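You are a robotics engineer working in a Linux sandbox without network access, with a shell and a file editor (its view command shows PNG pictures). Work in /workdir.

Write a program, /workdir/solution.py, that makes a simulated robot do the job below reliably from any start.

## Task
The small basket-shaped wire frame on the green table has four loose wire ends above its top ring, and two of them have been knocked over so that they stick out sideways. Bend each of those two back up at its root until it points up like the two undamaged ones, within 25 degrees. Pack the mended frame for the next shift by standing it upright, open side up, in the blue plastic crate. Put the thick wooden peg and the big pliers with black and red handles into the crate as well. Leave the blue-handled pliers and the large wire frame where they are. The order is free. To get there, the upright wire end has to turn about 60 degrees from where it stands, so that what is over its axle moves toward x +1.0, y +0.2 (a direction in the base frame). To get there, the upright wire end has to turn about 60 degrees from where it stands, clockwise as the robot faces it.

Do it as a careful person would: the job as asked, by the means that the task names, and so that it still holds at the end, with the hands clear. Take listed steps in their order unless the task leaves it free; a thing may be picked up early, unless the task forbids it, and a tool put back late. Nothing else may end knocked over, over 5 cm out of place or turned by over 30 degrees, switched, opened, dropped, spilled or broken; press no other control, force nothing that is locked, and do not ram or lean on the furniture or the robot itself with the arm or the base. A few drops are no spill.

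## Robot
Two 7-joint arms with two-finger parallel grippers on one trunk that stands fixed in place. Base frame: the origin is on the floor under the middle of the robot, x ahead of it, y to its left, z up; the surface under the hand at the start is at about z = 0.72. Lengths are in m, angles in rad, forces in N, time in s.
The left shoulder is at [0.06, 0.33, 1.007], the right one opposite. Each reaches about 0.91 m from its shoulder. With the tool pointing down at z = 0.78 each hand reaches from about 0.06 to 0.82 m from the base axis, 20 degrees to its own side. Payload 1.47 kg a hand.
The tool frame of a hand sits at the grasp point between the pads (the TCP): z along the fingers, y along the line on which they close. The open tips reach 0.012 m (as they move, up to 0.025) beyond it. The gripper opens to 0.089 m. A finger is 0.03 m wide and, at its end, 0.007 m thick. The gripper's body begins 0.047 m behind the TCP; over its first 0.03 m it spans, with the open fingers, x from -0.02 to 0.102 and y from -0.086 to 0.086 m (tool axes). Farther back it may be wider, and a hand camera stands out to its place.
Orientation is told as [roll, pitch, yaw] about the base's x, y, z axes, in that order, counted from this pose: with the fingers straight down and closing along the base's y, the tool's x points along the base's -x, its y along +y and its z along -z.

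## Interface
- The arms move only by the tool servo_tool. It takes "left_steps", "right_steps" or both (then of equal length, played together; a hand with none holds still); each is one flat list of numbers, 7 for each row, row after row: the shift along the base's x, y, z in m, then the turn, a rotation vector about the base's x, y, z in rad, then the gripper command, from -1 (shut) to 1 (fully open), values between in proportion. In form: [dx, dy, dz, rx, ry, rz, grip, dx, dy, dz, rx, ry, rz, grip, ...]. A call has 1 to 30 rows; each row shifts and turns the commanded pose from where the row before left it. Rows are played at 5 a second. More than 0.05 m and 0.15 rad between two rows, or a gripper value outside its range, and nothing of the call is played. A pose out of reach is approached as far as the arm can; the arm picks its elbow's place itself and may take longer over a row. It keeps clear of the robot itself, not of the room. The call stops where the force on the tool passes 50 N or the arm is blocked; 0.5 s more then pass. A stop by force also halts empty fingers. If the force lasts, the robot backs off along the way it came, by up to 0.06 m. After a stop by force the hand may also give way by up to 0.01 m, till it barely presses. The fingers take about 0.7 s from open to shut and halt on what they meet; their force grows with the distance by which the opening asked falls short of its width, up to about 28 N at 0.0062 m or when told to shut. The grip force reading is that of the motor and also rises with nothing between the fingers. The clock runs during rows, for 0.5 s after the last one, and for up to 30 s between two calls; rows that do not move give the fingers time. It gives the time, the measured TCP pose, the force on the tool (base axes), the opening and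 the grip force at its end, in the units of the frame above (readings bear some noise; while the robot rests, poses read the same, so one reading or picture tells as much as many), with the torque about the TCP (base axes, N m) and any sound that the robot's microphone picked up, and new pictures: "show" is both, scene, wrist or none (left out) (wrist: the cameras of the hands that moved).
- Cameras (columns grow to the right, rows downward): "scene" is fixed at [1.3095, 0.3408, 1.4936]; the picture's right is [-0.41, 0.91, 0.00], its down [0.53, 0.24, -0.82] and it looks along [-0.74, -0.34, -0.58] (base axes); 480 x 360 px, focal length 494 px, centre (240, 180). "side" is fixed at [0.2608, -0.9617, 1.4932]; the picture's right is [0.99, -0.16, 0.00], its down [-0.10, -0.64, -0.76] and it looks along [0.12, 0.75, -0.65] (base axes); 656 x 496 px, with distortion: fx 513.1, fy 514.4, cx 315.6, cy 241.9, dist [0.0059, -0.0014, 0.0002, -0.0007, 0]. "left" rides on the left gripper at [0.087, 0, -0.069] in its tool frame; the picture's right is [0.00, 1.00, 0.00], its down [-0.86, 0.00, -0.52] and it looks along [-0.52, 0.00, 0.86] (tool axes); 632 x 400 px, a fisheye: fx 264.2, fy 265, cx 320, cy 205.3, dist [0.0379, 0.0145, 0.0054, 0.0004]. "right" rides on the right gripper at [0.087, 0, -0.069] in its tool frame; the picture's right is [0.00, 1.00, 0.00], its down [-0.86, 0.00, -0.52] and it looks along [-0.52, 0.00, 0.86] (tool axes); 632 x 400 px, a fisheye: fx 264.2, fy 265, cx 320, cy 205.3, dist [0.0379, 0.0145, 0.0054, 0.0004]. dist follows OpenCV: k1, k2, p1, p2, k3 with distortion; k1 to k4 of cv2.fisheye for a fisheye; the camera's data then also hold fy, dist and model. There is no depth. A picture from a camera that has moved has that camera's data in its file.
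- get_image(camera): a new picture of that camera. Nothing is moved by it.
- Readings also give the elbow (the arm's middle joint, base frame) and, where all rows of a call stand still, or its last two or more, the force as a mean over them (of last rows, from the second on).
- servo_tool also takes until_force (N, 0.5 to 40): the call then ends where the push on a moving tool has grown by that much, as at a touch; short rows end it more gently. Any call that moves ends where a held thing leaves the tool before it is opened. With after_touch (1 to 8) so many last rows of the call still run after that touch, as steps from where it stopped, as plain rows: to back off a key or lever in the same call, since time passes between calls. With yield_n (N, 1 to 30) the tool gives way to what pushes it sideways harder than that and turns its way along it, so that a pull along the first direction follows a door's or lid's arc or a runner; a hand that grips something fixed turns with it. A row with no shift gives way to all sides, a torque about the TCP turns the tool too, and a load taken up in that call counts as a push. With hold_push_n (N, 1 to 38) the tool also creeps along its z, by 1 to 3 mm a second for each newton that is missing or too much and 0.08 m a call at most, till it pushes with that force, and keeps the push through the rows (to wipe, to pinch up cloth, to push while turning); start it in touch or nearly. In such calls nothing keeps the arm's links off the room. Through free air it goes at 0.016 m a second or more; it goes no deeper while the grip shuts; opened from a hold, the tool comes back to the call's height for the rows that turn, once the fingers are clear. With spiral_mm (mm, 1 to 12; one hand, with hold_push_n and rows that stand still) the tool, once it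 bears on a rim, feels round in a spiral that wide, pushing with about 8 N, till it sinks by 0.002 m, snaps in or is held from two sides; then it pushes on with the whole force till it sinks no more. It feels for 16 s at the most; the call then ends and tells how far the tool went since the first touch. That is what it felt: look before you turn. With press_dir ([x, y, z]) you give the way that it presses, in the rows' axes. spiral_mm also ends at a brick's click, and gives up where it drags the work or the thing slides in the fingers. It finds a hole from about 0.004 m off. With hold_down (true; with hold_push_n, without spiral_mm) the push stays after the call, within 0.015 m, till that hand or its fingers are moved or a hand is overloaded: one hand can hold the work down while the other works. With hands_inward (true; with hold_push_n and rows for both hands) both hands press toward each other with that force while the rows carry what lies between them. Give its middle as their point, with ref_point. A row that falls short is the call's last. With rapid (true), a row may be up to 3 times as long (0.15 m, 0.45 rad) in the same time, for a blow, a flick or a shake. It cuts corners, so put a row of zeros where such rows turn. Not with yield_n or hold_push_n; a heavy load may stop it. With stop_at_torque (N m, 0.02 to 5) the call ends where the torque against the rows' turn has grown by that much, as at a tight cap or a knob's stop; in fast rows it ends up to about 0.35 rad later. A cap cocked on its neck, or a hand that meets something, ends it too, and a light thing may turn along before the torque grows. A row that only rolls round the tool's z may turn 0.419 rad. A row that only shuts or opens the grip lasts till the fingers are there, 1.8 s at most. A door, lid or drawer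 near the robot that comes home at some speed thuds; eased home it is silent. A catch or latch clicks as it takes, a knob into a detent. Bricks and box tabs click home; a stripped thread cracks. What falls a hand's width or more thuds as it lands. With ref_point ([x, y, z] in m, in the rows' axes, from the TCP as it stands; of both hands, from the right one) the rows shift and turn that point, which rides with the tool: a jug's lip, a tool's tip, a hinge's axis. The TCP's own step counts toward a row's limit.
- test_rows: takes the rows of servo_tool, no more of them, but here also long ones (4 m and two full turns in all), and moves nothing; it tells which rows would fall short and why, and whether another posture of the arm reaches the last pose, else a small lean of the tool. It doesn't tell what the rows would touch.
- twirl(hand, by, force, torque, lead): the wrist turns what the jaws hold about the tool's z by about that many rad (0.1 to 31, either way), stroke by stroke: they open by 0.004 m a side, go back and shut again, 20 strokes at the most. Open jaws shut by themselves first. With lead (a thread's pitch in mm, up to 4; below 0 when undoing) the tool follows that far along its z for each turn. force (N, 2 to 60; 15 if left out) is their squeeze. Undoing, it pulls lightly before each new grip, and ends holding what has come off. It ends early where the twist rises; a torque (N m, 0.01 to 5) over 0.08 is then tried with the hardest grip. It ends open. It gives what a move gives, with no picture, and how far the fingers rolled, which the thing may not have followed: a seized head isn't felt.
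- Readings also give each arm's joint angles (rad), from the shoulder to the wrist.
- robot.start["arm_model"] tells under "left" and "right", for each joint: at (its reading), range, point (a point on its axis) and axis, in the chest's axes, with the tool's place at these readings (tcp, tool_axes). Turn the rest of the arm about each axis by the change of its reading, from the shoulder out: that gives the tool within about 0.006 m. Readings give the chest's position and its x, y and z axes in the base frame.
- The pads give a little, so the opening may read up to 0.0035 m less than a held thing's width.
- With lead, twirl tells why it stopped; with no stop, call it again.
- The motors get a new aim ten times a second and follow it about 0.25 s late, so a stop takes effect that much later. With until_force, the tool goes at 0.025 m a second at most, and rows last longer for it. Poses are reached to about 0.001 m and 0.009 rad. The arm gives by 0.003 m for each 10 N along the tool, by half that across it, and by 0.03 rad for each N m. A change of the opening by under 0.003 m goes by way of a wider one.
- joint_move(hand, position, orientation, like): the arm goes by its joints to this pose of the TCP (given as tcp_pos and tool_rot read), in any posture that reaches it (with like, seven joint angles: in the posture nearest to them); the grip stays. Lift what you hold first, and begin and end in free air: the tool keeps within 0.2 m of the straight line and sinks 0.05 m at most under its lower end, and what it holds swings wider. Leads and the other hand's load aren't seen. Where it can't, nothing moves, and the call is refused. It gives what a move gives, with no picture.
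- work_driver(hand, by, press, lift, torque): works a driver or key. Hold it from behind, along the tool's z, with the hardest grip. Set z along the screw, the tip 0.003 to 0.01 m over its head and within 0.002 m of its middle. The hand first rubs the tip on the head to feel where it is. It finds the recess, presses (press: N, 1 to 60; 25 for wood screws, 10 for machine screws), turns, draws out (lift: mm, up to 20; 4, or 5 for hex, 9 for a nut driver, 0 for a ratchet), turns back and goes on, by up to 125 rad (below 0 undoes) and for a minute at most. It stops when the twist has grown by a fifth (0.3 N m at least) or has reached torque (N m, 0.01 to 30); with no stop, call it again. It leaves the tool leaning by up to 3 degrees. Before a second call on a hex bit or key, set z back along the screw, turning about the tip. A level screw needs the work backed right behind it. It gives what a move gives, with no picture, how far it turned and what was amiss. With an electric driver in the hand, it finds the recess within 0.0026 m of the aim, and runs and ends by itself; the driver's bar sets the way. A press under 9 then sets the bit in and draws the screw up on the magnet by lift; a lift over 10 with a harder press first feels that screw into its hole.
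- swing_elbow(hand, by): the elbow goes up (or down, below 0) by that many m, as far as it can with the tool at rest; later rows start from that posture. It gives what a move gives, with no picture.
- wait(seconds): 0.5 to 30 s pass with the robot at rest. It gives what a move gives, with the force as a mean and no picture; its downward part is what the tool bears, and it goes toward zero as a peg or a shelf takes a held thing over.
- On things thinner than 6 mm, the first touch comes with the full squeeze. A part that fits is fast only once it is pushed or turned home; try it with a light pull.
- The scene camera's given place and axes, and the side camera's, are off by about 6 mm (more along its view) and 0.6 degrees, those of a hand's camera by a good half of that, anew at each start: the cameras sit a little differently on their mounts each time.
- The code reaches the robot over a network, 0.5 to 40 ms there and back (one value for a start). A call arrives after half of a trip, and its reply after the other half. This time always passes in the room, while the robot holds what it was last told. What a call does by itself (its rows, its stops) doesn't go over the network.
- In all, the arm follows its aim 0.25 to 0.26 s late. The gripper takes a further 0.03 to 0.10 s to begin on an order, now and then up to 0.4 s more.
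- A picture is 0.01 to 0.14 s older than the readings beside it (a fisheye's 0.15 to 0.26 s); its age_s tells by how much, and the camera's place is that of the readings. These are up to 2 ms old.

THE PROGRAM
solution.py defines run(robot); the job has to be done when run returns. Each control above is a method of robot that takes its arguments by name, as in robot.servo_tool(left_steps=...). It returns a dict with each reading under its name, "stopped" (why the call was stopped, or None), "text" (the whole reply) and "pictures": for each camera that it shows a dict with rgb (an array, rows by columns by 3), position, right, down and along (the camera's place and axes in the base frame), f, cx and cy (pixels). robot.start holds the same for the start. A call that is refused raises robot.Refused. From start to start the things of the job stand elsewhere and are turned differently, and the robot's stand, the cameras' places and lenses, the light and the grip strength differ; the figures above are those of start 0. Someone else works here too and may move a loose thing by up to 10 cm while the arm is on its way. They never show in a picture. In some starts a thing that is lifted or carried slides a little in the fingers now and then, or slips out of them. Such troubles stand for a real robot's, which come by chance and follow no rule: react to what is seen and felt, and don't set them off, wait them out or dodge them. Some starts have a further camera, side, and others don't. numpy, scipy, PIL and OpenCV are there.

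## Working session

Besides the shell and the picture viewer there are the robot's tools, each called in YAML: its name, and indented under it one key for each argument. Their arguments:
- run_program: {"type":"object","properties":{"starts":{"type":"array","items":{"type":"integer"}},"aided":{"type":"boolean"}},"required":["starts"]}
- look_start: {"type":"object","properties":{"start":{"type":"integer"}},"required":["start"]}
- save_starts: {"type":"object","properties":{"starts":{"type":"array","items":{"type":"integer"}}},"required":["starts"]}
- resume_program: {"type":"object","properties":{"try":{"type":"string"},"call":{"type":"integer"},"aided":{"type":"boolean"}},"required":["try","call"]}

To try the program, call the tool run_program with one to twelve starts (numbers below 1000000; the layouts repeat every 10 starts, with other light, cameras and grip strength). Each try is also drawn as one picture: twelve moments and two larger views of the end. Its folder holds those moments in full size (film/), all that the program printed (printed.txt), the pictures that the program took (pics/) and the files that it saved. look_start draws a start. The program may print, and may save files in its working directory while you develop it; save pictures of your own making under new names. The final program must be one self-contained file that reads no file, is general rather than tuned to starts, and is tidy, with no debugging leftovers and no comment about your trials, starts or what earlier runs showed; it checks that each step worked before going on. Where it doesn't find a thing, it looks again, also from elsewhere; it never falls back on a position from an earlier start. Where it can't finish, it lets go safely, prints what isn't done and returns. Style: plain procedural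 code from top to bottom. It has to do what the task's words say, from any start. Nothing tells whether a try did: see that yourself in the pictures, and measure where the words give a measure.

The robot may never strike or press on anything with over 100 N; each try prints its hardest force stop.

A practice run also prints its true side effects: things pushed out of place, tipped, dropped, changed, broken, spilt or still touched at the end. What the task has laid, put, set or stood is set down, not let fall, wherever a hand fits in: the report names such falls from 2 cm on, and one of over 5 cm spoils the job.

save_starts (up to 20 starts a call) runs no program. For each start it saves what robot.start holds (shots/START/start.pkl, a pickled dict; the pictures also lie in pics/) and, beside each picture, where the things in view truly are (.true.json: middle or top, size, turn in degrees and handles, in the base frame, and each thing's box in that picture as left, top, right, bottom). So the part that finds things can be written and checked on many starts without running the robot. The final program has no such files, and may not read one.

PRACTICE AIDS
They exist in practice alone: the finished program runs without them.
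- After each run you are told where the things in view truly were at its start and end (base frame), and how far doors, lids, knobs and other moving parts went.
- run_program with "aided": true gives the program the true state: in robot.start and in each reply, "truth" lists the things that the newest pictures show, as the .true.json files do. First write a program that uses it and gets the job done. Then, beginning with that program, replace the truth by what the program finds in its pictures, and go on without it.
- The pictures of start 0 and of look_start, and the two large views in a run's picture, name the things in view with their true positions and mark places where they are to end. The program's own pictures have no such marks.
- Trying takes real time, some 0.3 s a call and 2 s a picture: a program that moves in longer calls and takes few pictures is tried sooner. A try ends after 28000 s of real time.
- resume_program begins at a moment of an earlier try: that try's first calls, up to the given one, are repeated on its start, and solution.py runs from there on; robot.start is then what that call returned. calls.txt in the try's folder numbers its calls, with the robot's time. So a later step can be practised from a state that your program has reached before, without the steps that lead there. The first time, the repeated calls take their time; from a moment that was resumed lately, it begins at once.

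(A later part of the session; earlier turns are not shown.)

```bash
cd /workdir && ls && cat build.sh && wc -l p*.py && ls runs | tail -30 && cat p5_dev.py
```

```text
bak
build.sh
cam.py
dev.py
ed.py
hp.py
jl.py
lg.sh
lib0.py
mont.py
p1_head.py
p2_see.py
p3_move.py
p4_job.py
p5_dev.py
pics
runs
shots
solution.py
sp.py
start0
sum.py
t1.py
t10.py
t11.py
t12.py
t13.py
t14.py
t15.py
t16.py
t17.py
t18.py
t2.py
t3.py
t4.py
t5.py
t6.py
t7.py
t8.py
t9.py
tr.py
v
x1.py
x2.py
#!/bin/bash
# build.sh dev  -> with logging wrapper; build.sh -> final
cd /workdir
if [ "$1" = dev ]; then cat p1_head.py p2_see.py p3_move.py p4_job.py p5_dev.py > solution.py; else cat p1_head.py p2_see.py p3_move.py p4_job.py > solution.py; fi
python3 -c "import solution" && wc -l solution.py
   71 p1_head.py
  344 p2_see.py
  284 p3_move.py
  578 p4_job.py
   82 p5_dev.py
 1359 total
006_start22
006_start23
006_start24
006_start25
006_start26
006_start27
006_start28
006_start29
008_start2
009_start2
010_start0
011_start10
011_start3
012_start1
012_start10
012_start5
013_start1
013_start10
013_start5
014_start2
015_start2
015_start6
016_start6
017_start1
017_start5
017_start7
018_start0
018_start4
018_start5
018_start8


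# ---- development only
import pickle, time
LOG = []
CAP = 650
TRUE = {}
NAMES = {"frame": "small started wire frame", "peg": "thick wooden mandrel", "pliers": "combination pliers", "crate": "plastic crate", "big frame": "large wire frame"}
def log(*a):
    LOG.append(f"[{NOW.get('time', 0):.0f}] " + " ".join(str(np.round(x, 3)) if isinstance(x, (float, np.ndarray)) else str(x) for x in a))
class Spy:
    def __init__(self, robot): self.r = robot; self.n = 0; self.pics = []; self.joints = []
    def __getattr__(self, k):
        f = getattr(self.r, k)
        if k in ("start", "Refused"): return f
        def call(**kw):
            if NOW.get("time", 0) - self.r.start["time"] > CAP: raise SystemExit("time cap")
            r = f(**kw); self.n += 1
            for t in r.get("truth", []): TRUE[t["name"]] = dict(t, n=self.n)
            if r.get("stopped"): log("  call", self.n, r["stopped"][:85], r.get([y for y in kw if "steps" in y][0][:-6] + "_tcp_pos"), {x: r.get(x) for x in r if "force" in x and x[0] == [y for y in kw if "steps" in y][0][0]})
            if k == "servo_tool" and any("sound" in x for x in r): log("  sound", [r[x] for x in r if "sound" in x])
            if k == "test_rows" and any("short" in x for x in r): log("  test", r["text"][:200].replace("\n", " "))
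            if "left_elbow" in r: self.joints.append((self.n, k, {x: r[x] for x in r if any(y in x for y in ("elbow", "joint angles", "tcp_pos", "tool_rot", "width", "ft_force", "moment"))}))
            if k == "joint_move": log("  joint_move", r[kw["hand"] + "_joint angles"], "from", NOW[kw["hand"] + "_joint angles"], NOW[kw["hand"] + "_elbow"])
            if k == "get_image":
                h = kw["camera"]; p = dict(r["pictures"][h]); p["truth"] = r.get("truth"); p["n"] = self.n; p["hand"] = h
                p["rgb"] = cv2.imencode(".png", p["rgb"])[1]
                if h in SIDE:
                    q = pose_now(h); p["pose"] = (q[:3], axes_of(q), NOW[h + "_grip_width"])
                p["seen"] = pickle.loads(pickle.dumps(SEEN)); p["held"] = pickle.loads(pickle.dumps(HELD)); self.pics.append(p)
            return r
        return call
def show(name):
    t = SEEN.get(name)
    if not t: return f"{name}: none"
    s = f"{name} {np.round(t['at'], 3)} yaw {np.degrees(t.get('yaw', 0)):.0f} sc {t['score']:.2f}"
    if name == "frame": s += f" leans {np.round(np.degrees(t['leans'])).astype(int)} sure {t['sure']:.2f}"
    if name == "pliers": s += f" spread {np.degrees(t['spread']):.0f}"
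    if name == "peg": s += " standing" if t["standing"] else " lying"
    T = TRUE.get(NAMES[name])
    if T: s += f" | true {T['centre']} yaw {T.get('yaw')} tilt {T.get('tilt')}"
    return s
def traced(fname, after):
    f = globals()[fname]
    def g(*a, **k):
        t = time.process_time()
        try: r = f(*a, **k)
        except Failed as e:
            log(fname, "FAILED", e); raise
        log(f"#{SPY[0].n}", fname, after(r, *a, **k), f"({time.process_time() - t:.1f}s)")
        return r
    globals()[fname] = g
SPY = []
def hs(h): return f"{h} w {NOW[h+'_grip_width']} gf {NOW[h+'_grip_force']} F {NOW[h+'_ft_force']} M {NOW[h+'_moment']}"
traced("survey", lambda r, robot: "; ".join(show(n) for n in NAMES))
traced("locate", lambda r, robot, name, *a: show(name))
traced("locate_crate", lambda r, robot: show("crate"))
traced("first_reachable", lambda r, robot, plans, **k: r and f"{r['hand']} {np.round(r['poses'][-1], 2)} room {r['room']:.3f} merit {r['merit']:.3f} of {len(plans)}")
traced("plan_grasp", lambda r, robot, name: f"{r['hand']} {r['label']} {np.round(r['poses'][-1], 2)} room {r['room']:.3f}")
traced("bending_spots", lambda r, i: f"{len(r)} {r[:1]}")
traced("pick", lambda r, robot, name: name + " " + hs(*HELD))
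traced("put", lambda r, robot, hand, *a: hs(hand))
traced("confirm", lambda r, robot, h, name: f"{name} {np.round(r[:2], 3)} sc {LAST[0]:.2f}")
LAST = [0]
def keep(f):
    def g(*a):
        r = f(*a); LAST[0] = r["score"]; return r
    return g
for k_ in FINDERS: FINDERS[k_] = keep(FINDERS[k_])
traced("carry", lambda r, robot, h, g: hs(h))
traced("bend", lambda r, robot, i: str(i))
traced("fit_rings", lambda r, pic, feet: f"{np.round(r['foot'], 3)} {r['score']:.2f}")
traced("find_crate", lambda r, pic, *a: f"{np.round(r.get('at', 0), 3)} {r['score']:.2f} {'check' if a else ''}")
traced("set_fingers", lambda r, robot, h, o: f"{o:.3f} " + hs(h))
_run = run
def run(robot):
    spy = Spy(robot); SPY[:] = [spy]; LOG.clear()
    try: _run(spy)
    except SystemExit as e: log(e); print(e)
    finally:
        open("log.txt", "w").write("\n".join(LOG) + "\n")
        pickle.dump(spy.pics, open("pics.pkl", "wb")); pickle.dump(spy.joints, open("joints.pkl", "wb"))
```

```bash
cd /workdir && cat p1_head.py p2_see.py
```

```text
"""Mend the small wire frame and pack it into the crate with the peg and the big pliers."""
import contextlib
import itertools

import cv2
import numpy as np
from scipy import ndimage, optimize
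from scipy.spatial.transform import Rotation

# Sizes of the things (m, rad).
TABLE = 0.72
RINGS = ((0.0853, 0.0993), (0.0794, 0.0496), (0.0668, 0.0006))  # radius and height, top ring first
RING_R, RING_H = RINGS[0]
END_LENGTH, UPRIGHT = 0.082, np.radians(3.5)  # a wire end, and the outward lean of an undamaged one
GIVE = np.radians(9)  # how far the fingers swing before a wire end follows
PIVOT = 0.052  # from the middle of the pliers to their joint
PEG_R, PEG_H = 0.02, 0.12
CRATE_HALF = np.array([0.2, 0.15])
CRATE_H, CRATE_WALL, CRATE_FLOOR = 0.172, 0.019, 0.013
BIG_R, BIG_H = 0.19, 0.30

# The robot.
SIDE = {"left": 1, "right": -1}
SHOULDER = np.array([0.06, 0.33, 1.007])
OPEN = 0.089
LIFT = 0.04  # how high a thing is carried over the table
UP = np.array([0.0, 0.0, 1.0])
DOWN_POSE = np.diag([-1.0, 1.0, -1.0])

# For each grip, the opening on the way to it, and the least and greatest opening once it holds.
GRIPS = {"ring": (0.04, 0.001, 0.012), "peg": (0.075, 0.033, 0.046), "both handles": (0.086, 0.055, 0.068),
         "one handle": (0.036, 0.011, 0.024), "neck": (0.086, 0.03, 0.068)}

# What is known while the job runs.
NOW = {}    # the latest readings
ASKED = {}  # for each hand, the opening last asked for
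SEEN = {}   # the things that stand or lie somewhere, by name
HELD = {}   # for each hand that holds a thing: its name, how it stood, the pose that gripped it, the opening
CLOTH = {}  # a grid over the table, and the pictures' votes for bare cloth at each of its points


class Failed(Exception):
    """A step could not be done."""


class Lost(Failed):
    """A thing is not to be seen from anywhere."""


def heading(angle):
    angle = np.asarray(angle, float)
    return np.stack([np.cos(angle), np.sin(angle), np.zeros_like(angle)], -1)


def wrap(angle):
    return (angle + np.pi) % (2 * np.pi) - np.pi


def turned(vector):
    return Rotation.from_rotvec(vector).as_matrix()


def circle(count):
    return np.linspace(0, 2 * np.pi, count, endpoint=False)


def apart(a, b):
    """Level distance between two places."""
    return np.hypot(a[0] - b[0], a[1] - b[1])


# ---------------------------------------------------------------- cameras

def project(pic, points):
    """Pixel places of points in the base frame."""
    d = np.asarray(points, float) - pic["position"]
    x, y, z = d @ pic["right"], d @ pic["down"], d @ pic["along"]
    if pic.get("model") == "fisheye":
        k, r = pic["dist"], np.hypot(x, y) + 1e-9
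        t = np.minimum(np.arctan2(r, z), 1.6)
        s = t * np.polyval([k[3], k[2], k[1], k[0], 1], t * t) / r
    else:
        s = 1 / np.maximum(z, 1e-3)
    return np.stack([pic["cx"] + pic["f"] * x * s, pic["cy"] + pic.get("fy", pic["f"]) * y * s], -1)


def rays(pic, pixels):
    """Unit directions of pixels in the base frame."""
    x = (pixels[..., 0] - pic["cx"]) / pic["f"]
    y = (pixels[..., 1] - pic["cy"]) / pic.get("fy", pic["f"])
    z = np.ones_like(x)
    if pic.get("model") == "fisheye":
        k, r = pic["dist"], np.hypot(x, y) + 1e-9
        t = r
        for _ in range(8):
            t = r / np.polyval([k[3], k[2], k[1], k[0], 1], t * t)
        x, y, z = x / r * np.sin(t), y / r * np.sin(t), np.cos(t)
    d = x[..., None] * pic["right"] + y[..., None] * pic["down"] + z[..., None] * pic["along"]
    return d / np.linalg.norm(d, axis=-1, keepdims=True)


def sample(image, pixels):
    """Image values at pixel places, zero outside the picture."""
    flat = pixels.reshape(-1, 2).astype(np.float32)
    grid = np.pad(flat, ((0, -len(flat) % 512), (0, 0))).reshape(-1, 512, 2)
    values = cv2.remap(image, grid, None, cv2.INTER_LINEAR)
    return values.reshape((-1,) + image.shape[2:])[:len(flat)].reshape(pixels.shape[:-1] + image.shape[2:])


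def plane(centre, half, step, z):
    """A level grid of points around a centre; rows run along x."""
    half = np.broadcast_to(half, 2)
    xs, ys = (centre[i] + step * np.arange(-round(half[i] / step), round(half[i] / step) + 1) for i in (0, 1))
    return np.stack(np.broadcast_arrays(xs[:, None], ys[None, :], z), -1)


def ramp(value, low, high):
    return np.clip((value - low) / (high - low), 0, 1).astype(np.float32)


def hand_boxes(opening):
    """Boxes (lower corner, upper corner) that hold the hand, in its tool frame."""
    half, knuckle = opening / 2, 0.058 + 0.03 * np.sqrt(opening / 0.089)
    tip = 0.025 - 0.013 * (opening / 0.089) ** 2
    return np.array([
        [[-0.016, half, -0.022], [0.016, half + 0.012, tip]],
        [[-0.016, -half - 0.012, -0.022], [0.016, -half, tip]],
        [[-0.016, half, -0.047], [0.016, half + 0.028, -0.018]],
        [[-0.016, -half - 0.028, -0.047], [0.016, -half, -0.018]],
        [[-0.016, -knuckle, -0.085], [0.016, knuckle, -0.047]],
        [[-0.036, -0.053, -0.16], [0.036, 0.053, -0.047]],
        [[-0.06, -0.02, -0.118], [-0.036, 0.02, -0.076]],
        [[0.07, -0.015, -0.1], [0.106, 0.015, -0.06]],
        [[0.036, -0.007, -0.125], [0.075, 0.007, -0.088]],
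        [[-0.05, -0.055, -0.3], [0.05, 0.055, -0.16]]])


def prepare(pic, place, axes, opening):
    """Add colour layers and a wire filter to the picture of a hand that has this place, axes and opening."""
    pic = dict(pic)
    rgb = cv2.GaussianBlur(pic["rgb"].astype(np.float32), (0, 0), 0.6)
    r, g, b = np.moveaxis(rgb + 4, -1, 0)
    valid = (cv2.GaussianBlur(rgb.max(2), (0, 0), 1.5) > 8).astype(np.uint8)
    grid = np.stack(np.meshgrid(*[np.linspace(0, 1, 4)] * 3), -1).reshape(-1, 3)
    for low, high in hand_boxes(opening)[:4]:
        finger = project(pic, place + (low + grid * (high - low)) @ axes.T)
        cv2.fillConvexPoly(valid, cv2.convexHull(finger.astype(np.int32)), 0)
    valid[int(0.86 * len(valid)):] = 0
    valid = cv2.erode(valid, np.ones((9, 9), np.uint8))
    pic["valid"] = valid = valid.astype(np.float32)
    pic["green"] = ramp(g / np.maximum(r, b), 1.1, 1.45) * valid
    pic["blue"] = ramp(b / r, 1.3, 1.5) * ramp(b / g, 1.08, 1.22) * valid
    pic["red"] = ramp(r / np.maximum(g, b), 1.4, 1.8) * valid
    pic["wood"] = ramp(r / g, 0.98, 1.1) * ramp(r / g, 1.7, 1.55) * ramp(g / b, 1.12, 1.22) * ramp(r, 40, 55) * valid
    pic["dark"] = ramp(g / np.maximum(r, b), 1.45, 1.1) * ramp(g, 150, 110) * (1 - pic["blue"]) * valid
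    high, low = rgb.max(2), rgb.min(2)
    colour = 0.5 * np.log(high - low + 10) + (high - low) / (high + 12)
    for layer, image in (("grey wire", colour), ("dark wire", 1.5 * np.log(high + 10))):
        pic[layer] = np.stack([ndimage.gaussian_filter(image, 1.3, order) * valid * 1.3 ** 2
                               for order in ((0, 2), (1, 1), (2, 0))], -1)
    xx, xy, yy = np.moveaxis(pic["grey wire"], -1, 0)
    pic["ridge"] = np.maximum((xx + yy) / 2 + np.hypot((xx - yy) / 2, xy), 0)
    return pic


def wire_along(pic, points, directions, layer="grey wire"):
    """How much the picture shows a thin wire through these points in these directions (-0.3 to 1)."""
    at = project(pic, points)
    t = project(pic, points + 0.001 * directions) - at
    t /= np.linalg.norm(t, axis=-1, keepdims=True) + 1e-9
    xx, xy, yy = np.moveaxis(sample(pic[layer], at), -1, 0)
    across = t[..., 1] ** 2 * xx - 2 * t[..., 0] * t[..., 1] * xy + t[..., 0] ** 2 * yy
    lengthwise = xx + yy - across
    return np.maximum(np.tanh((across - 0.7 * np.abs(lengthwise)) / 0.05), -0.3)


def climb(score, start, steps):
    """Local maximum of score near start, and its value."""
    start, steps = np.asarray(start, float), np.asarray(steps, float)
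    simplex = np.vstack([np.zeros(len(start)), np.eye(len(start))])
    best = optimize.minimize(lambda v: -score(start + v * steps), simplex[0], method="Nelder-Mead",
                             options={"initial_simplex": simplex, "xatol": 0.05, "fatol": 1.0, "maxfev": 200})
    return start + best.x * steps, -best.fun


# ---------------------------------------------------------------- the small frame

def ring_score(pic, feet, count):
    """Mean wire response along the rings, as far as they are in view, for frames that stand at these feet."""
    a = circle(count)
    points = np.asarray(feet)[..., None, None, :] + np.array([r * heading(a) + h * UP for r, h in RINGS])
    shown = sample(pic["valid"], project(pic, points)).mean((-1, -2))
    return wire_along(pic, points, heading(a + np.pi / 2)).mean((-1, -2)) / np.maximum(shown, 0.6)


def fit_rings(pic, feet):
    """The small frame, standing upright close to one of these feet."""
    fits = []
    for foot in feet:
        view = foot + 0.05 * UP - pic["position"]
        tries = (foot + plane((0, 0), 0.006, 0.002, 0)[:, :, None]
                 + np.linspace(-0.012, 0.012, 7)[:, None] * view / np.linalg.norm(view)).reshape(-1, 3)
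        scores = ring_score(pic, tries, 48)
        fits.append((scores.max(), *tries[scores.argmax()]))
    foot, score = climb(lambda f: ring_score(pic, f, 96), max(fits)[1:], [0.0015] * 3)
    return {"at": np.array([foot[0], foot[1], feet[0][2]]), "foot": foot, "score": score}


def find_rings(pic, centre, half, floor):
    """The small frame standing upright at this floor height, found by its three rings."""
    step = 0.0025
    grid = plane(centre, np.add(half, 0.09), step, floor)
    ridge = np.tanh(pic["ridge"] / 0.05)
    radius = np.linalg.norm(plane((0, 0), 0.1, step, 0), axis=-1)
    total = 0
    for r, h in RINGS:
        band, wide = (np.exp(-0.5 * ((radius - r) / s) ** 2) for s in (0.002, 0.007))
        kernel = band / band.sum() - wide / wide.sum()
        total = total + cv2.filter2D(sample(ridge, project(pic, grid + h * UP)), -1, kernel)
    total[np.any(np.abs(grid[..., :2] - centre[:2]) > half, -1)] = -1
    peaks = np.argwhere(total == ndimage.maximum_filter(total, 7))
    return fit_rings(pic, grid[tuple(peaks[np.argsort(-total[tuple(peaks.T)])[:6]].T)])


def end_direction(azimuth, lean):
    lean = np.asarray(lean, float)[..., None]
    return heading(azimuth) * np.sin(lean) + UP * np.cos(lean)


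def rib_points(azimuths):
    heights = np.linspace(0.006, RING_H - 0.004, 20)
    radii = np.interp(heights, [h for _, h in RINGS[::-1]], [r for r, _ in RINGS[::-1]])
    return heading(azimuths)[:, None] * radii[:, None] + heights[:, None] * UP


def end_scores(pic, foot, azimuths, leans, rib):
    """Evidence for a wire end at each azimuth and lean; what rings, ribs or fingers cover counts little."""
    unclear = (1 - pic["valid"]).astype(np.float32)
    wires = [r * heading(np.linspace(0, 2 * np.pi, 49)) + h * UP for r, h in RINGS] + list(rib_points(rib + circle(8)))
    cv2.polylines(unclear, [np.round(project(pic, foot + w)).astype(np.int32) for w in wires], False, 1, 3)
    directions = end_direction(azimuths[:, None], leans[None, :])[:, :, None]
    points = (foot + RING_R * heading(azimuths)[:, None, None] + RING_H * UP
              + directions * np.linspace(0.008, 0.07, 24)[:, None])
    clear = sample(1 - unclear, project(pic, points))
    wire = np.maximum(*(wire_along(pic, points, directions, layer) for layer in ("grey wire", "dark wire")))
    return (clear * wire + 0.2 * (1 - clear)).mean(-1)


def find_ends(views):
    """Azimuth of a wire end, the outward leans of all four in turn, and how sure the least sure of them is.

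    views are pairs of a picture and the frame's foot in it.
    """
    azimuths, leans = circle(360), np.radians(np.arange(-36, 101, 2))
    ribs = rib_points(azimuths)
    rib_score = sum(wire_along(pic, foot + ribs, np.gradient(ribs, axis=1) / 0.004).mean(-1) for pic, foot in views)
    rib = azimuths[rib_score.reshape(8, -1).mean(0).argmax()]
    around = (rib + circle(8)[:, None] + np.radians([-1, 0, 1])).ravel()
    score = np.mean([end_scores(pic, foot, around, leans, rib).reshape(8, 3, -1).max(1) for pic, foot in views], 0)
    first = int(score[1::2].max(1).sum() > score[::2].max(1).sum())
    found, sure = [], []
    for row in score[first::2]:
        rival = np.abs(leans - leans[row.argmax()]) > 0.25 + 0.3 * abs(leans[row.argmax()])
        found.append(np.average(leans[~rival], weights=np.exp(row[~rival] / 0.03)))
        sure.append(row.max() - row[rival].max())
    return rib + first * np.pi / 4, np.array(found), min(sure)


# ---------------------------------------------------------------- the other things

def pliers_shape():
    """Points (towards the head, across) of the pliers' red parts, dark parts and surroundings."""
    u, v = plane((0, 0), (0.124, 0.048), 0.002, 0)[..., :2].reshape(-1, 2).T
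    middle = np.interp(u, [-0.096, -0.07, -0.04, -0.01, 0.012, 0.028], [0.02, 0.0245, 0.0245, 0.021, 0.016, 0.0115])
    handle = np.hypot(np.abs(v) - middle, u - np.clip(u, -0.096, 0.028)) - 0.008
    head = np.maximum(np.abs(v) - np.interp(u, [0.08, 0.105], [0.015, 0.005]), np.abs(u - 0.068) - 0.037)
    outside = np.minimum(handle, head)
    collar = np.abs(u - 0.012) < 0.019
    inlay = (np.abs(u + 0.064) < 0.026) & (np.abs(v) > 0.022)
    points = np.stack([u, v], -1)
    return (points[(handle < 0) & collar], points[(outside < 0) & ~collar & ~inlay],
            points[(outside > 0) & (outside < 0.008)])


def opened(points, spread):
    """Where points of the shut pliers go when these open by an angle."""
    u, v = np.moveaxis(np.subtract(points, (PIVOT, 0)), -1, 0)
    a = np.sign(u * v) * spread / 2
    return np.stack([PIVOT + u * np.cos(a) - v * np.sin(a), u * np.sin(a) + v * np.cos(a)], -1)


def laid(points, place, yaw):
    """Flat points (along, across) laid out at a place and turned by yaw."""
    points = np.asarray(points, float)
    return place + points[..., :1] * heading(yaw) + points[..., 1:2] * heading(yaw + np.pi / 2)


def find_pliers(pic, centre, half, floor):
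    """The red and black pliers lying at this floor height; the yaw points to their head."""
    step, z = 0.004, floor + 0.011
    layers, shape = (pic["red"], pic["dark"], np.maximum(pic["green"], pic["blue"])), pliers_shape()
    grid = plane(centre, np.add(half, 0.13), step, z)
    pixels = project(pic, grid)
    flat = [sample(layer, pixels) for layer in layers]
    edges = step * np.arange(-33.5, 34)
    fits = []
    for yaw, spread in itertools.product(circle(60), (0, 0.17, 0.34, 0.5)):
        total = 1
        for image, points in zip(flat, shape):
            kernel = np.histogram2d(*laid(opened(points, spread), 0, yaw)[:, :2].T, bins=edges)[0] / len(points)
            total = total * cv2.filter2D(image, -1, kernel, borderType=cv2.BORDER_CONSTANT)
        total[np.any(np.abs(grid[..., :2] - centre[:2]) > half, -1)] = 0
        fits.append((total.max(), *grid.reshape(-1, 3)[total.argmax(), :2], yaw, spread))

    def score(v):
        return np.prod([sample(layer, project(pic, laid(opened(points, v[3]), (v[0], v[1], z), v[2]))).mean()
                        for layer, points in zip(layers, shape)]) ** (1 / 3)

    (x, y, yaw, spread), best = climb(score, max(fits)[1:], [0.003, 0.003, 0.04, 0.05])
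    return {"at": np.array([x, y, floor]), "yaw": yaw, "spread": max(spread, 0), "score": best}


def peg_points(at, yaw=None):
    """The rims of a peg that stands at a place, or lies there along yaw."""
    rim = PEG_R * heading(circle(20))
    if yaw is None:
        return np.vstack([at + rim, at + rim + PEG_H * UP])
    rim = at + (PEG_R + rim[:, :1]) * UP + rim[:, 1:2] * heading(yaw + np.pi / 2)
    return np.vstack([rim + side * PEG_H / 2 * heading(yaw) for side in (-1, 1)])


def on_level(pic, pixels, z):
    """Where the rays of pixels meet a level plane."""
    d = rays(pic, np.asarray(pixels, float))
    return pic["position"] + d * ((z - pic["position"][2]) / np.minimum(d[..., 2:], -0.05))


def find_peg(pic, centre, half, floor):
    """The peg, standing or lying at this floor height, found by its outline."""
    mask = cv2.morphologyEx((pic["wood"] > 0.5).astype(np.uint8), cv2.MORPH_CLOSE, np.ones((5, 5), np.uint8))
    count, labels, stats, middles = cv2.connectedComponentsWithStats(
        cv2.morphologyEx(mask, cv2.MORPH_OPEN, np.ones((5, 5), np.uint8)))
    ground, best = np.maximum(pic["green"], pic["blue"]), {"score": 0}
    for i in range(1, count):
        guess = on_level(pic, middles[i], floor + 0.04)
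        if stats[i, cv2.CC_STAT_AREA] < 100 or np.any(np.abs(guess[:2] - centre[:2]) > np.add(half, 0.04)):
            continue
        blob = (labels == i).astype(np.uint8)
        band = (cv2.dilate(blob, np.ones((13, 13))) > cv2.dilate(blob, np.ones((5, 5)))) & (pic["valid"] > 0)
        if ground[band].sum() < 0.25 * band.sum():
            continue
        hull = cv2.convexHull(cv2.findNonZero(blob)).astype(np.float32)
        area = cv2.contourArea(hull)

        def overlap(v):
            model = project(pic, peg_points(np.array([v[0], v[1], floor]), *v[2:]))
            model = cv2.convexHull(model.astype(np.float32))
            shared = cv2.intersectConvexConvex(model, hull)[0]
            return shared / (area + cv2.contourArea(model) - shared)

        middle = cv2.minAreaRect(hull)[0]
        standing = on_level(pic, middle, floor + PEG_H / 2)[:2]
        lying = max(((*on_level(pic, middle, floor + PEG_R)[:2], yaw) for yaw in circle(24)[:12]), key=overlap)
        for start in (standing, lying):
            fit, score = climb(overlap, start, [0.005, 0.005, 0.15][:len(start)])
            if score > best["score"]:
                best = {"at": np.array([fit[0], fit[1], floor]), "yaw": fit[2] if len(fit) > 2 else 0.0,
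                        "standing": len(fit) == 2, "score": score}
    return best


def find_crate(pic, near=None):
    """The crate, from its outline; near is where it was seen before, if only that is to be checked."""
    mask = cv2.morphologyEx((pic["blue"] > 0.5).astype(np.uint8), cv2.MORPH_CLOSE, np.ones((5, 5), np.uint8))
    contours = cv2.findContours(mask, cv2.RETR_EXTERNAL, cv2.CHAIN_APPROX_NONE)[0]
    if not contours:
        return {"score": 0}
    filled = cv2.fillConvexPoly(np.zeros_like(mask), cv2.convexHull(max(contours, key=cv2.contourArea)), 1)
    pixels = np.argwhere(pic["valid"][::3, ::3] > 0)[:, ::-1] * 3
    inside, d = filled[pixels[:, 1], pixels[:, 0]] > 0, rays(pic, pixels.astype(float))
    if inside.sum() < 300:
        return {"score": 0}
    size = np.array([*CRATE_HALF, CRATE_H / 2])

    def overlap(v):
        axes = turned(v[2] * UP)
        eye, way = (pic["position"] - (v[0], v[1], TABLE + CRATE_H / 2)) @ axes, d @ axes + 1e-9
        first, second = (-size - eye) / way, (size - eye) / way
        hit = ramp(np.maximum(first, second).min(1) - np.minimum(first, second).max(1), -0.004, 0.004)
        shared = hit[inside].sum()
        return shared / (hit.sum() + inside.sum() - shared)

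    if near:
        return dict(near, score=overlap([*near["at"][:2], near["yaw"]]))
    x, y, _ = on_level(pic, pixels[inside].mean(0), TABLE + 0.13)
    fit = max((climb(overlap, (x, y, yaw), [0.03, 0.03, 0.2]) for yaw in (0, np.pi / 2)), key=lambda f: f[1])[0]
    fit, score = climb(overlap, fit, [0.004, 0.004, 0.02])
    return {"at": np.array([fit[0], fit[1], TABLE]), "yaw": wrap(2 * fit[2]) / 2, "score": score}


def find_big_frame(pic):
    """The large frame, taken as a ball full of wires."""
    density = cv2.GaussianBlur(ramp(pic["ridge"], 0.03, 0.1) * (1 - pic["blue"]), (0, 0), 5)
    pixels = np.argwhere(pic["valid"][::6, ::6] > 0)[:, ::-1] * 6
    wires, d = np.minimum(density[pixels[:, 1], pixels[:, 0]], 0.3) - 0.15, rays(pic, pixels.astype(float))

    def filled(v):
        way = np.array([v[0], v[1], TABLE + BIG_H / 2]) - pic["position"]
        miss = np.sqrt(np.maximum(way @ way - np.maximum(d @ way, 0) ** 2, 0))
        inside, band = ramp(miss, 0.205, 0.185), ramp(miss, 0.26, 0.24)
        return (wires @ inside / (inside.sum() + 50) - wires @ (band - inside) / ((band - inside).sum() + 50)) / 0.3

    start = max(plane((0.65, -0.4), (0.25, 0.4), 0.04, 0).reshape(-1, 3)[:, :2], key=filled)
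    (x, y), score = climb(filled, start, [0.02, 0.02])
    return {"at": np.array([x, y, TABLE]), "radius": BIG_R, "score": score}
```

```bash
cd /workdir && cat p3_move.py
```

```text
# ---------------------------------------------------------------- room around the things

def pliers_rods(pliers):
    """Both handles and the head, as rods (one end, other end, radius)."""
    ends = [[-0.096, 0.024], [0.02, 0.017], [-0.096, -0.024], [0.02, -0.017], [0.02, 0], [0.095, 0]]
    ends = laid(opened(ends, pliers["spread"]), pliers["at"] + 0.009 * UP, pliers["yaw"])
    return [(a, b, 0.011) for a, b in ends.reshape(3, 2, 3)]


def end_rods(frame):
    azimuths = frame["yaw"] + circle(4)
    roots = frame["at"] + RING_R * heading(azimuths) + RING_H * UP
    return [(a, b, 0.002) for a, b in zip(roots, roots + END_LENGTH * end_direction(azimuths, frame["leans"]))]


def outline(name, thing):
    """Points all over the outside of a thing."""
    if name == "peg":
        rims = peg_points(thing["at"], None if thing["standing"] else thing["yaw"]).reshape(2, -1, 3)
        return np.linspace(*rims, 5).reshape(-1, 3)
    if name == "pliers":
        offsets = laid([[0.01, 0], [-0.01, 0], [0, 0.01], [0, -0.01]], -0.009 * UP, thing["yaw"])
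        return np.vstack([np.linspace(a, b, 5) + offset for a, b, _ in pliers_rods(thing) for offset in offsets])
    return np.vstack([thing["at"] + r * heading(circle(24)) + h * UP for r, h in RINGS]
                     + [np.linspace(a, b, 5) for a, b, _ in end_rods(thing)])


def crate_place(point):
    """A place along and across the crate, from its middle."""
    return ((point - SEEN["crate"]["at"]) @ turned(SEEN["crate"]["yaw"] * UP))[..., :2]


def in_crate(point):
    return "crate" in SEEN and bool(np.all(np.abs(crate_place(point)) < CRATE_HALF - CRATE_WALL / 2))


def gap(points, skip=()):
    """Distance of each point from the nearest thing seen, below zero inside it.

    skip names things to leave out, or parts of the small frame: its "basket", or a wire end by its number.
    """
    columns, rods = [], []
    for name, thing in SEEN.items():
        if name in skip:
            continue
        d = points - thing["at"]
        radius, height = np.hypot(d[..., 0], d[..., 1]), d[..., 2]
        if name == "crate":
            wall = np.abs(crate_place(points)) - CRATE_HALF + CRATE_WALL / 2
            wall = np.linalg.norm(np.maximum(wall, 0), axis=-1) - np.minimum(wall.max(-1), 0)
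            columns.append((wall - CRATE_WALL / 2, height - CRATE_H))
        elif name == "big frame":
            columns.append((radius - thing["radius"], height - BIG_H))
        elif name == "frame":
            rods += [rod for i, rod in enumerate(end_rods(thing)) if i not in skip]
            if "basket" not in skip:
                columns.append((radius - RING_R - 0.002, height - RING_H - 0.002))
        elif name == "pliers":
            rods += pliers_rods(thing)
        elif thing["standing"]:
            columns.append((radius - PEG_R, height - PEG_H))
        else:
            rods.append((*laid([[-0.05, 0], [0.05, 0]], thing["at"] + PEG_R * UP, thing["yaw"]), PEG_R))
    least = np.ones(points.shape[:-1])
    for beside, above in columns:
        outside = np.hypot(np.maximum(beside, 0), np.maximum(above, 0))
        least = np.minimum(least, outside + np.minimum(np.maximum(beside, above), 0))
    for a, b, radius in rods:
        part = np.clip((points - a) @ (b - a) / ((b - a) @ (b - a)), 0, 1)
        least = np.minimum(least, np.linalg.norm(points - a - part[..., None] * (b - a), axis=-1) - radius)
    return least


def hand_points(opening, first=0):
    """Points on the outside of the hand's boxes, from the given box on, in the tool frame."""
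    points = []
    for low, high in hand_boxes(opening)[first:]:
        counts = np.minimum(np.ceil((high - low) / 0.015).astype(int) + 1, 7)
        grid = np.stack(np.meshgrid(*map(np.linspace, low, high, counts)), -1).reshape(-1, 3)
        points.append(grid[np.any((grid == low) | (grid == high), -1)])
    return np.vstack(points)


def load_points(hand):
    """Points of the thing that a hand holds, in its tool frame."""
    if hand not in HELD:
        return np.zeros((0, 3))
    name, thing, pose, _ = HELD[hand]
    return (outline(name, thing) - pose[:3]) @ axes_of(pose)


def clearance(poses, points, skip=()):
    """Least gap between the things seen and points of the tool frame, over some poses."""
    poses = np.atleast_2d(poses)
    return gap(poses[:, None, :3] + points @ np.swapaxes(axes_of(poses), 1, 2), skip).min()


# ---------------------------------------------------------------- poses
# A pose is [x, y, z, yaw, tilt about x, tilt about y]. The yaw is not wrapped: the wrist has end stops.

def make_pose(at, yaw, lean=0.0, toward=0.0):
    """The hand points down, but for its back, which leans toward an azimuth."""
    return np.array([*at, yaw, *(lean * heading(toward + np.pi / 2))[:2]])


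def axes_of(pose):
    tilt = np.concatenate([pose[..., 4:], np.zeros_like(pose[..., :1])], -1)
    return turned(tilt) @ turned(pose[..., 3:4] * UP) @ DOWN_POSE


def shifted(pose, by):
    return pose + np.array([*by, 0, 0, 0])


def backed(pose, by):
    """The pose drawn back along its fingers."""
    return shifted(pose, -by * axes_of(pose)[:, 2])


def pose_now(hand):
    axes = Rotation.from_euler("xyz", NOW[hand + "_tool_rot"]).as_matrix() @ DOWN_POSE
    tilt = np.cross(UP, -axes[:, 2])
    tilt *= np.arctan2(np.linalg.norm(tilt), -axes[2, 2]) / (np.linalg.norm(tilt) + 1e-12)
    x, y, _ = -turned(-tilt) @ axes[:, 0]
    place = np.array(NOW[hand + "_tcp_pos"])
    arm = place - 0.247 * axes[:, 2] - SHOULDER * (1, SIDE[hand], 1)
    rough = np.arctan2(arm[1], arm[0]) + SIDE[hand] * (NOW[hand + "_joint angles"][-1] + np.pi)
    return np.array([*place, rough + wrap(np.arctan2(y, x) - rough), *tilt[:2]])


def for_hand(hand, poses):
    """The poses with their yaw between this wrist's end stops, and the least reach that they leave to spare."""
    poses, side = np.array(poses), SIDE[hand]
    along = axes_of(poses)[..., 2]
    arm = poses[:, :3] - 0.247 * along - SHOULDER * (1, side, 1)
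    out = arm - np.sum(arm * along, 1, keepdims=True) * along
    stretch = np.linalg.norm(arm - 0.076 * out / np.linalg.norm(out, axis=1, keepdims=True), axis=1)
    twist = side * (poses[:, 3] - np.arctan2(arm[:, 1], arm[:, 0]))
    whole_turns = twist[-1] - twist[-1] % (2 * np.pi)
    poses[:, 3] -= side * whole_turns
    twist_left = np.pi - 0.12 - np.abs(twist - whole_turns - np.pi)
    return poses, min((0.649 - stretch).min(), (stretch - 0.15).min(), 0.12 * twist_left.min())


def poses_along(start, goals, step=0.045, turn=0.125):
    """Poses from the start through the goals in straight lines, at most so far apart."""
    poses = [start]
    for goal in goals:
        change = goal - poses[-1]
        count = int(np.ceil(max(np.linalg.norm(change[:3]) / step, np.linalg.norm(change[3:]) / turn)))
        poses += list(np.linspace(poses[-1], goal, count + 1)[1:])
    return np.array(poses)


def rows_along(hand, poses):
    """The rows that take a hand from each of the poses to the next."""
    axes = axes_of(poses)
    turns = Rotation.from_matrix(axes[1:] @ np.swapaxes(axes[:-1], 1, 2)).as_rotvec()
    grip = np.full(len(turns), 2 * ASKED[hand] / OPEN - 1)
    return np.column_stack([np.diff(poses[:, :3], axis=0), turns, grip]).tolist()


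def ranked(hand, options, points, skip=(), wanted=0.025):
    """The options (poses, cost, label) that a hand can reach, best first, with their clearance."""
    plans, yaw = [], pose_now(hand)[3]
    for poses, cost, label in options:
        poses, spare = for_hand(hand, poses)
        if spare > 0.004:
            room = clearance(poses, points, skip)
            merit = min(room, wanted) + 0.3 * min(spare, 0.035) - cost - 0.0004 * abs(poses[0, 3] - yaw)
            plans.append({"hand": hand, "poses": poses, "room": room, "spare": spare, "merit": merit, "label": label})
    return sorted(plans, key=lambda plan: -plan["merit"])


def first_reachable(robot, plans, needed=True):
    """The first of the plans that the robot's own check passes."""
    for plan in plans[:15]:
        hand = plan["hand"]
        rows = rows_along(hand, poses_along(pose_now(hand), plan["poses"], 0.3, 0.8))
        if not any("fall short" in key for key in robot.test_rows(**{hand + "_steps": sum(rows, [])})):
            return plan
    if needed:
        raise Failed("no way for a hand to get there")
    return None


# ---------------------------------------------------------------- moving

def play(robot, hand, rows, **options):
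    """Play rows, and tell why they were stopped, if they were."""
    NOW.update(robot.servo_tool(**{hand + "_steps": sum(rows, [])}, **options))
    if hand in HELD and ("left the tool" in str(NOW["stopped"]) or NOW[hand + "_grip_width"] < 0.3 * HELD[hand][3]):
        name, thing, *_ = HELD.pop(hand)
        x, y, _ = NOW[hand + "_tcp_pos"]
        SEEN[name] = dict(thing, at=np.array([x, y, TABLE]))
        raise Failed(f"the {name} slipped out of the fingers")
    return NOW["stopped"]


def glide(robot, hand, goals, step=0.045, turn=0.125, **options):
    """Move through poses in straight lines, gently when loaded; tell why the move was stopped, if it was."""
    if hand in HELD:
        step, turn = min(step, 0.018), min(turn, 0.08)
    poses = poses_along(pose_now(hand), goals, step, turn)
    for i in range(0, len(poses) - 1, 28):
        part = poses[i:i + 29]
        if hand in HELD:
            part = np.pad(part, ((2, 2), (0, 0)), "edge")
            part = (part[:-2] + part[1:-1] + part[2:]) / 3
        stopped = play(robot, hand, rows_along(hand, part), **options)
        if stopped:
            return stopped
    return None


def move(robot, hand, goal, step=0.045, exact=True, **options):
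    """Move in a straight line, and make sure of getting there."""
    for _ in range(3):
        stopped = glide(robot, hand, [goal], step, **options)
        if stopped:
            raise Failed(f"the {hand} hand was stopped: {stopped}")
        miss = np.abs(pose_now(hand) - goal)
        if not exact or (miss[:3].max() < 0.004 and miss[3:].max() < 0.04):
            return
    raise Failed(f"the {hand} hand fell short")


def way_to(hand, goal):
    """The corners of the lowest way to a pose that clears everything: straight, or up, across and down."""
    start = pose_now(hand)
    points = np.vstack([hand_points(ASKED[hand]), load_points(hand)])
    wanted = min(0.035, clearance([start, goal], points) - 0.004)

    def free(a, b):
        return clearance(poses_along(a, [b], 0.02), points) > wanted

    if free(start, goal):
        return [goal]
    for z in np.arange(max(start[2], goal[2]), 1.2, 0.02):
        corners = [shifted(pose, (z - pose[2]) * UP) for pose in (start, goal)]
        if free(*corners):
            break
    return [*corners, goal]


def follow(robot, hand, way, exact=True):
    for corner in way[:-1]:
        if np.abs(corner - pose_now(hand)).max() > 0.005:
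            move(robot, hand, corner, exact=False)
    move(robot, hand, way[-1], exact=exact)


def travel(robot, hand, goal, exact=True):
    follow(robot, hand, way_to(hand, goal), exact)


def set_fingers(robot, hand, opening):
    ASKED[hand] = opening
    play(robot, hand, [[0.0] * 6 + [2 * opening / OPEN - 1]])
    return NOW[hand + "_grip_width"]


def park(robot, hand):
    side = SIDE[hand]
    goal = make_pose((0.3, side * 0.56, 1.12), side * 1.4)
    if apart(pose_now(hand), goal) > 0.03:
        travel(robot, hand, goal, exact=False)


def unwind(robot, hand):
    """Bring an empty arm whose shoulder joints have wound up, or whose elbow hangs low, back to a plain posture."""
    joints, pose = NOW[hand + "_joint angles"], pose_now(hand)
    if hand in HELD or (max(abs(joints[0]), abs(joints[2])) < 1.9 and NOW[hand + "_elbow"][2] > 1.12):
        return
    shoulder = SHOULDER * (1, SIDE[hand], 1)
    azimuth = np.arctan2(pose[1] - shoulder[1], pose[0] - shoulder[0])
    at = shoulder + min(apart(pose, shoulder), 0.55) * heading(azimuth) + 0.13 * UP
    twist = np.clip(SIDE[hand] * (pose[3] - azimuth), 0.5, 5.7)
    travel(robot, hand, make_pose(at, azimuth + SIDE[hand] * twist), exact=False)
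    like = [-SIDE[hand] * azimuth, 0.0, 0.0, 1.7, 0.0, 1.6, twist - np.pi]
    NOW.update(robot.joint_move(hand=hand, position=NOW[hand + "_tcp_pos"], orientation=NOW[hand + "_tool_rot"],
                                like=[float(angle) for angle in like]))
```

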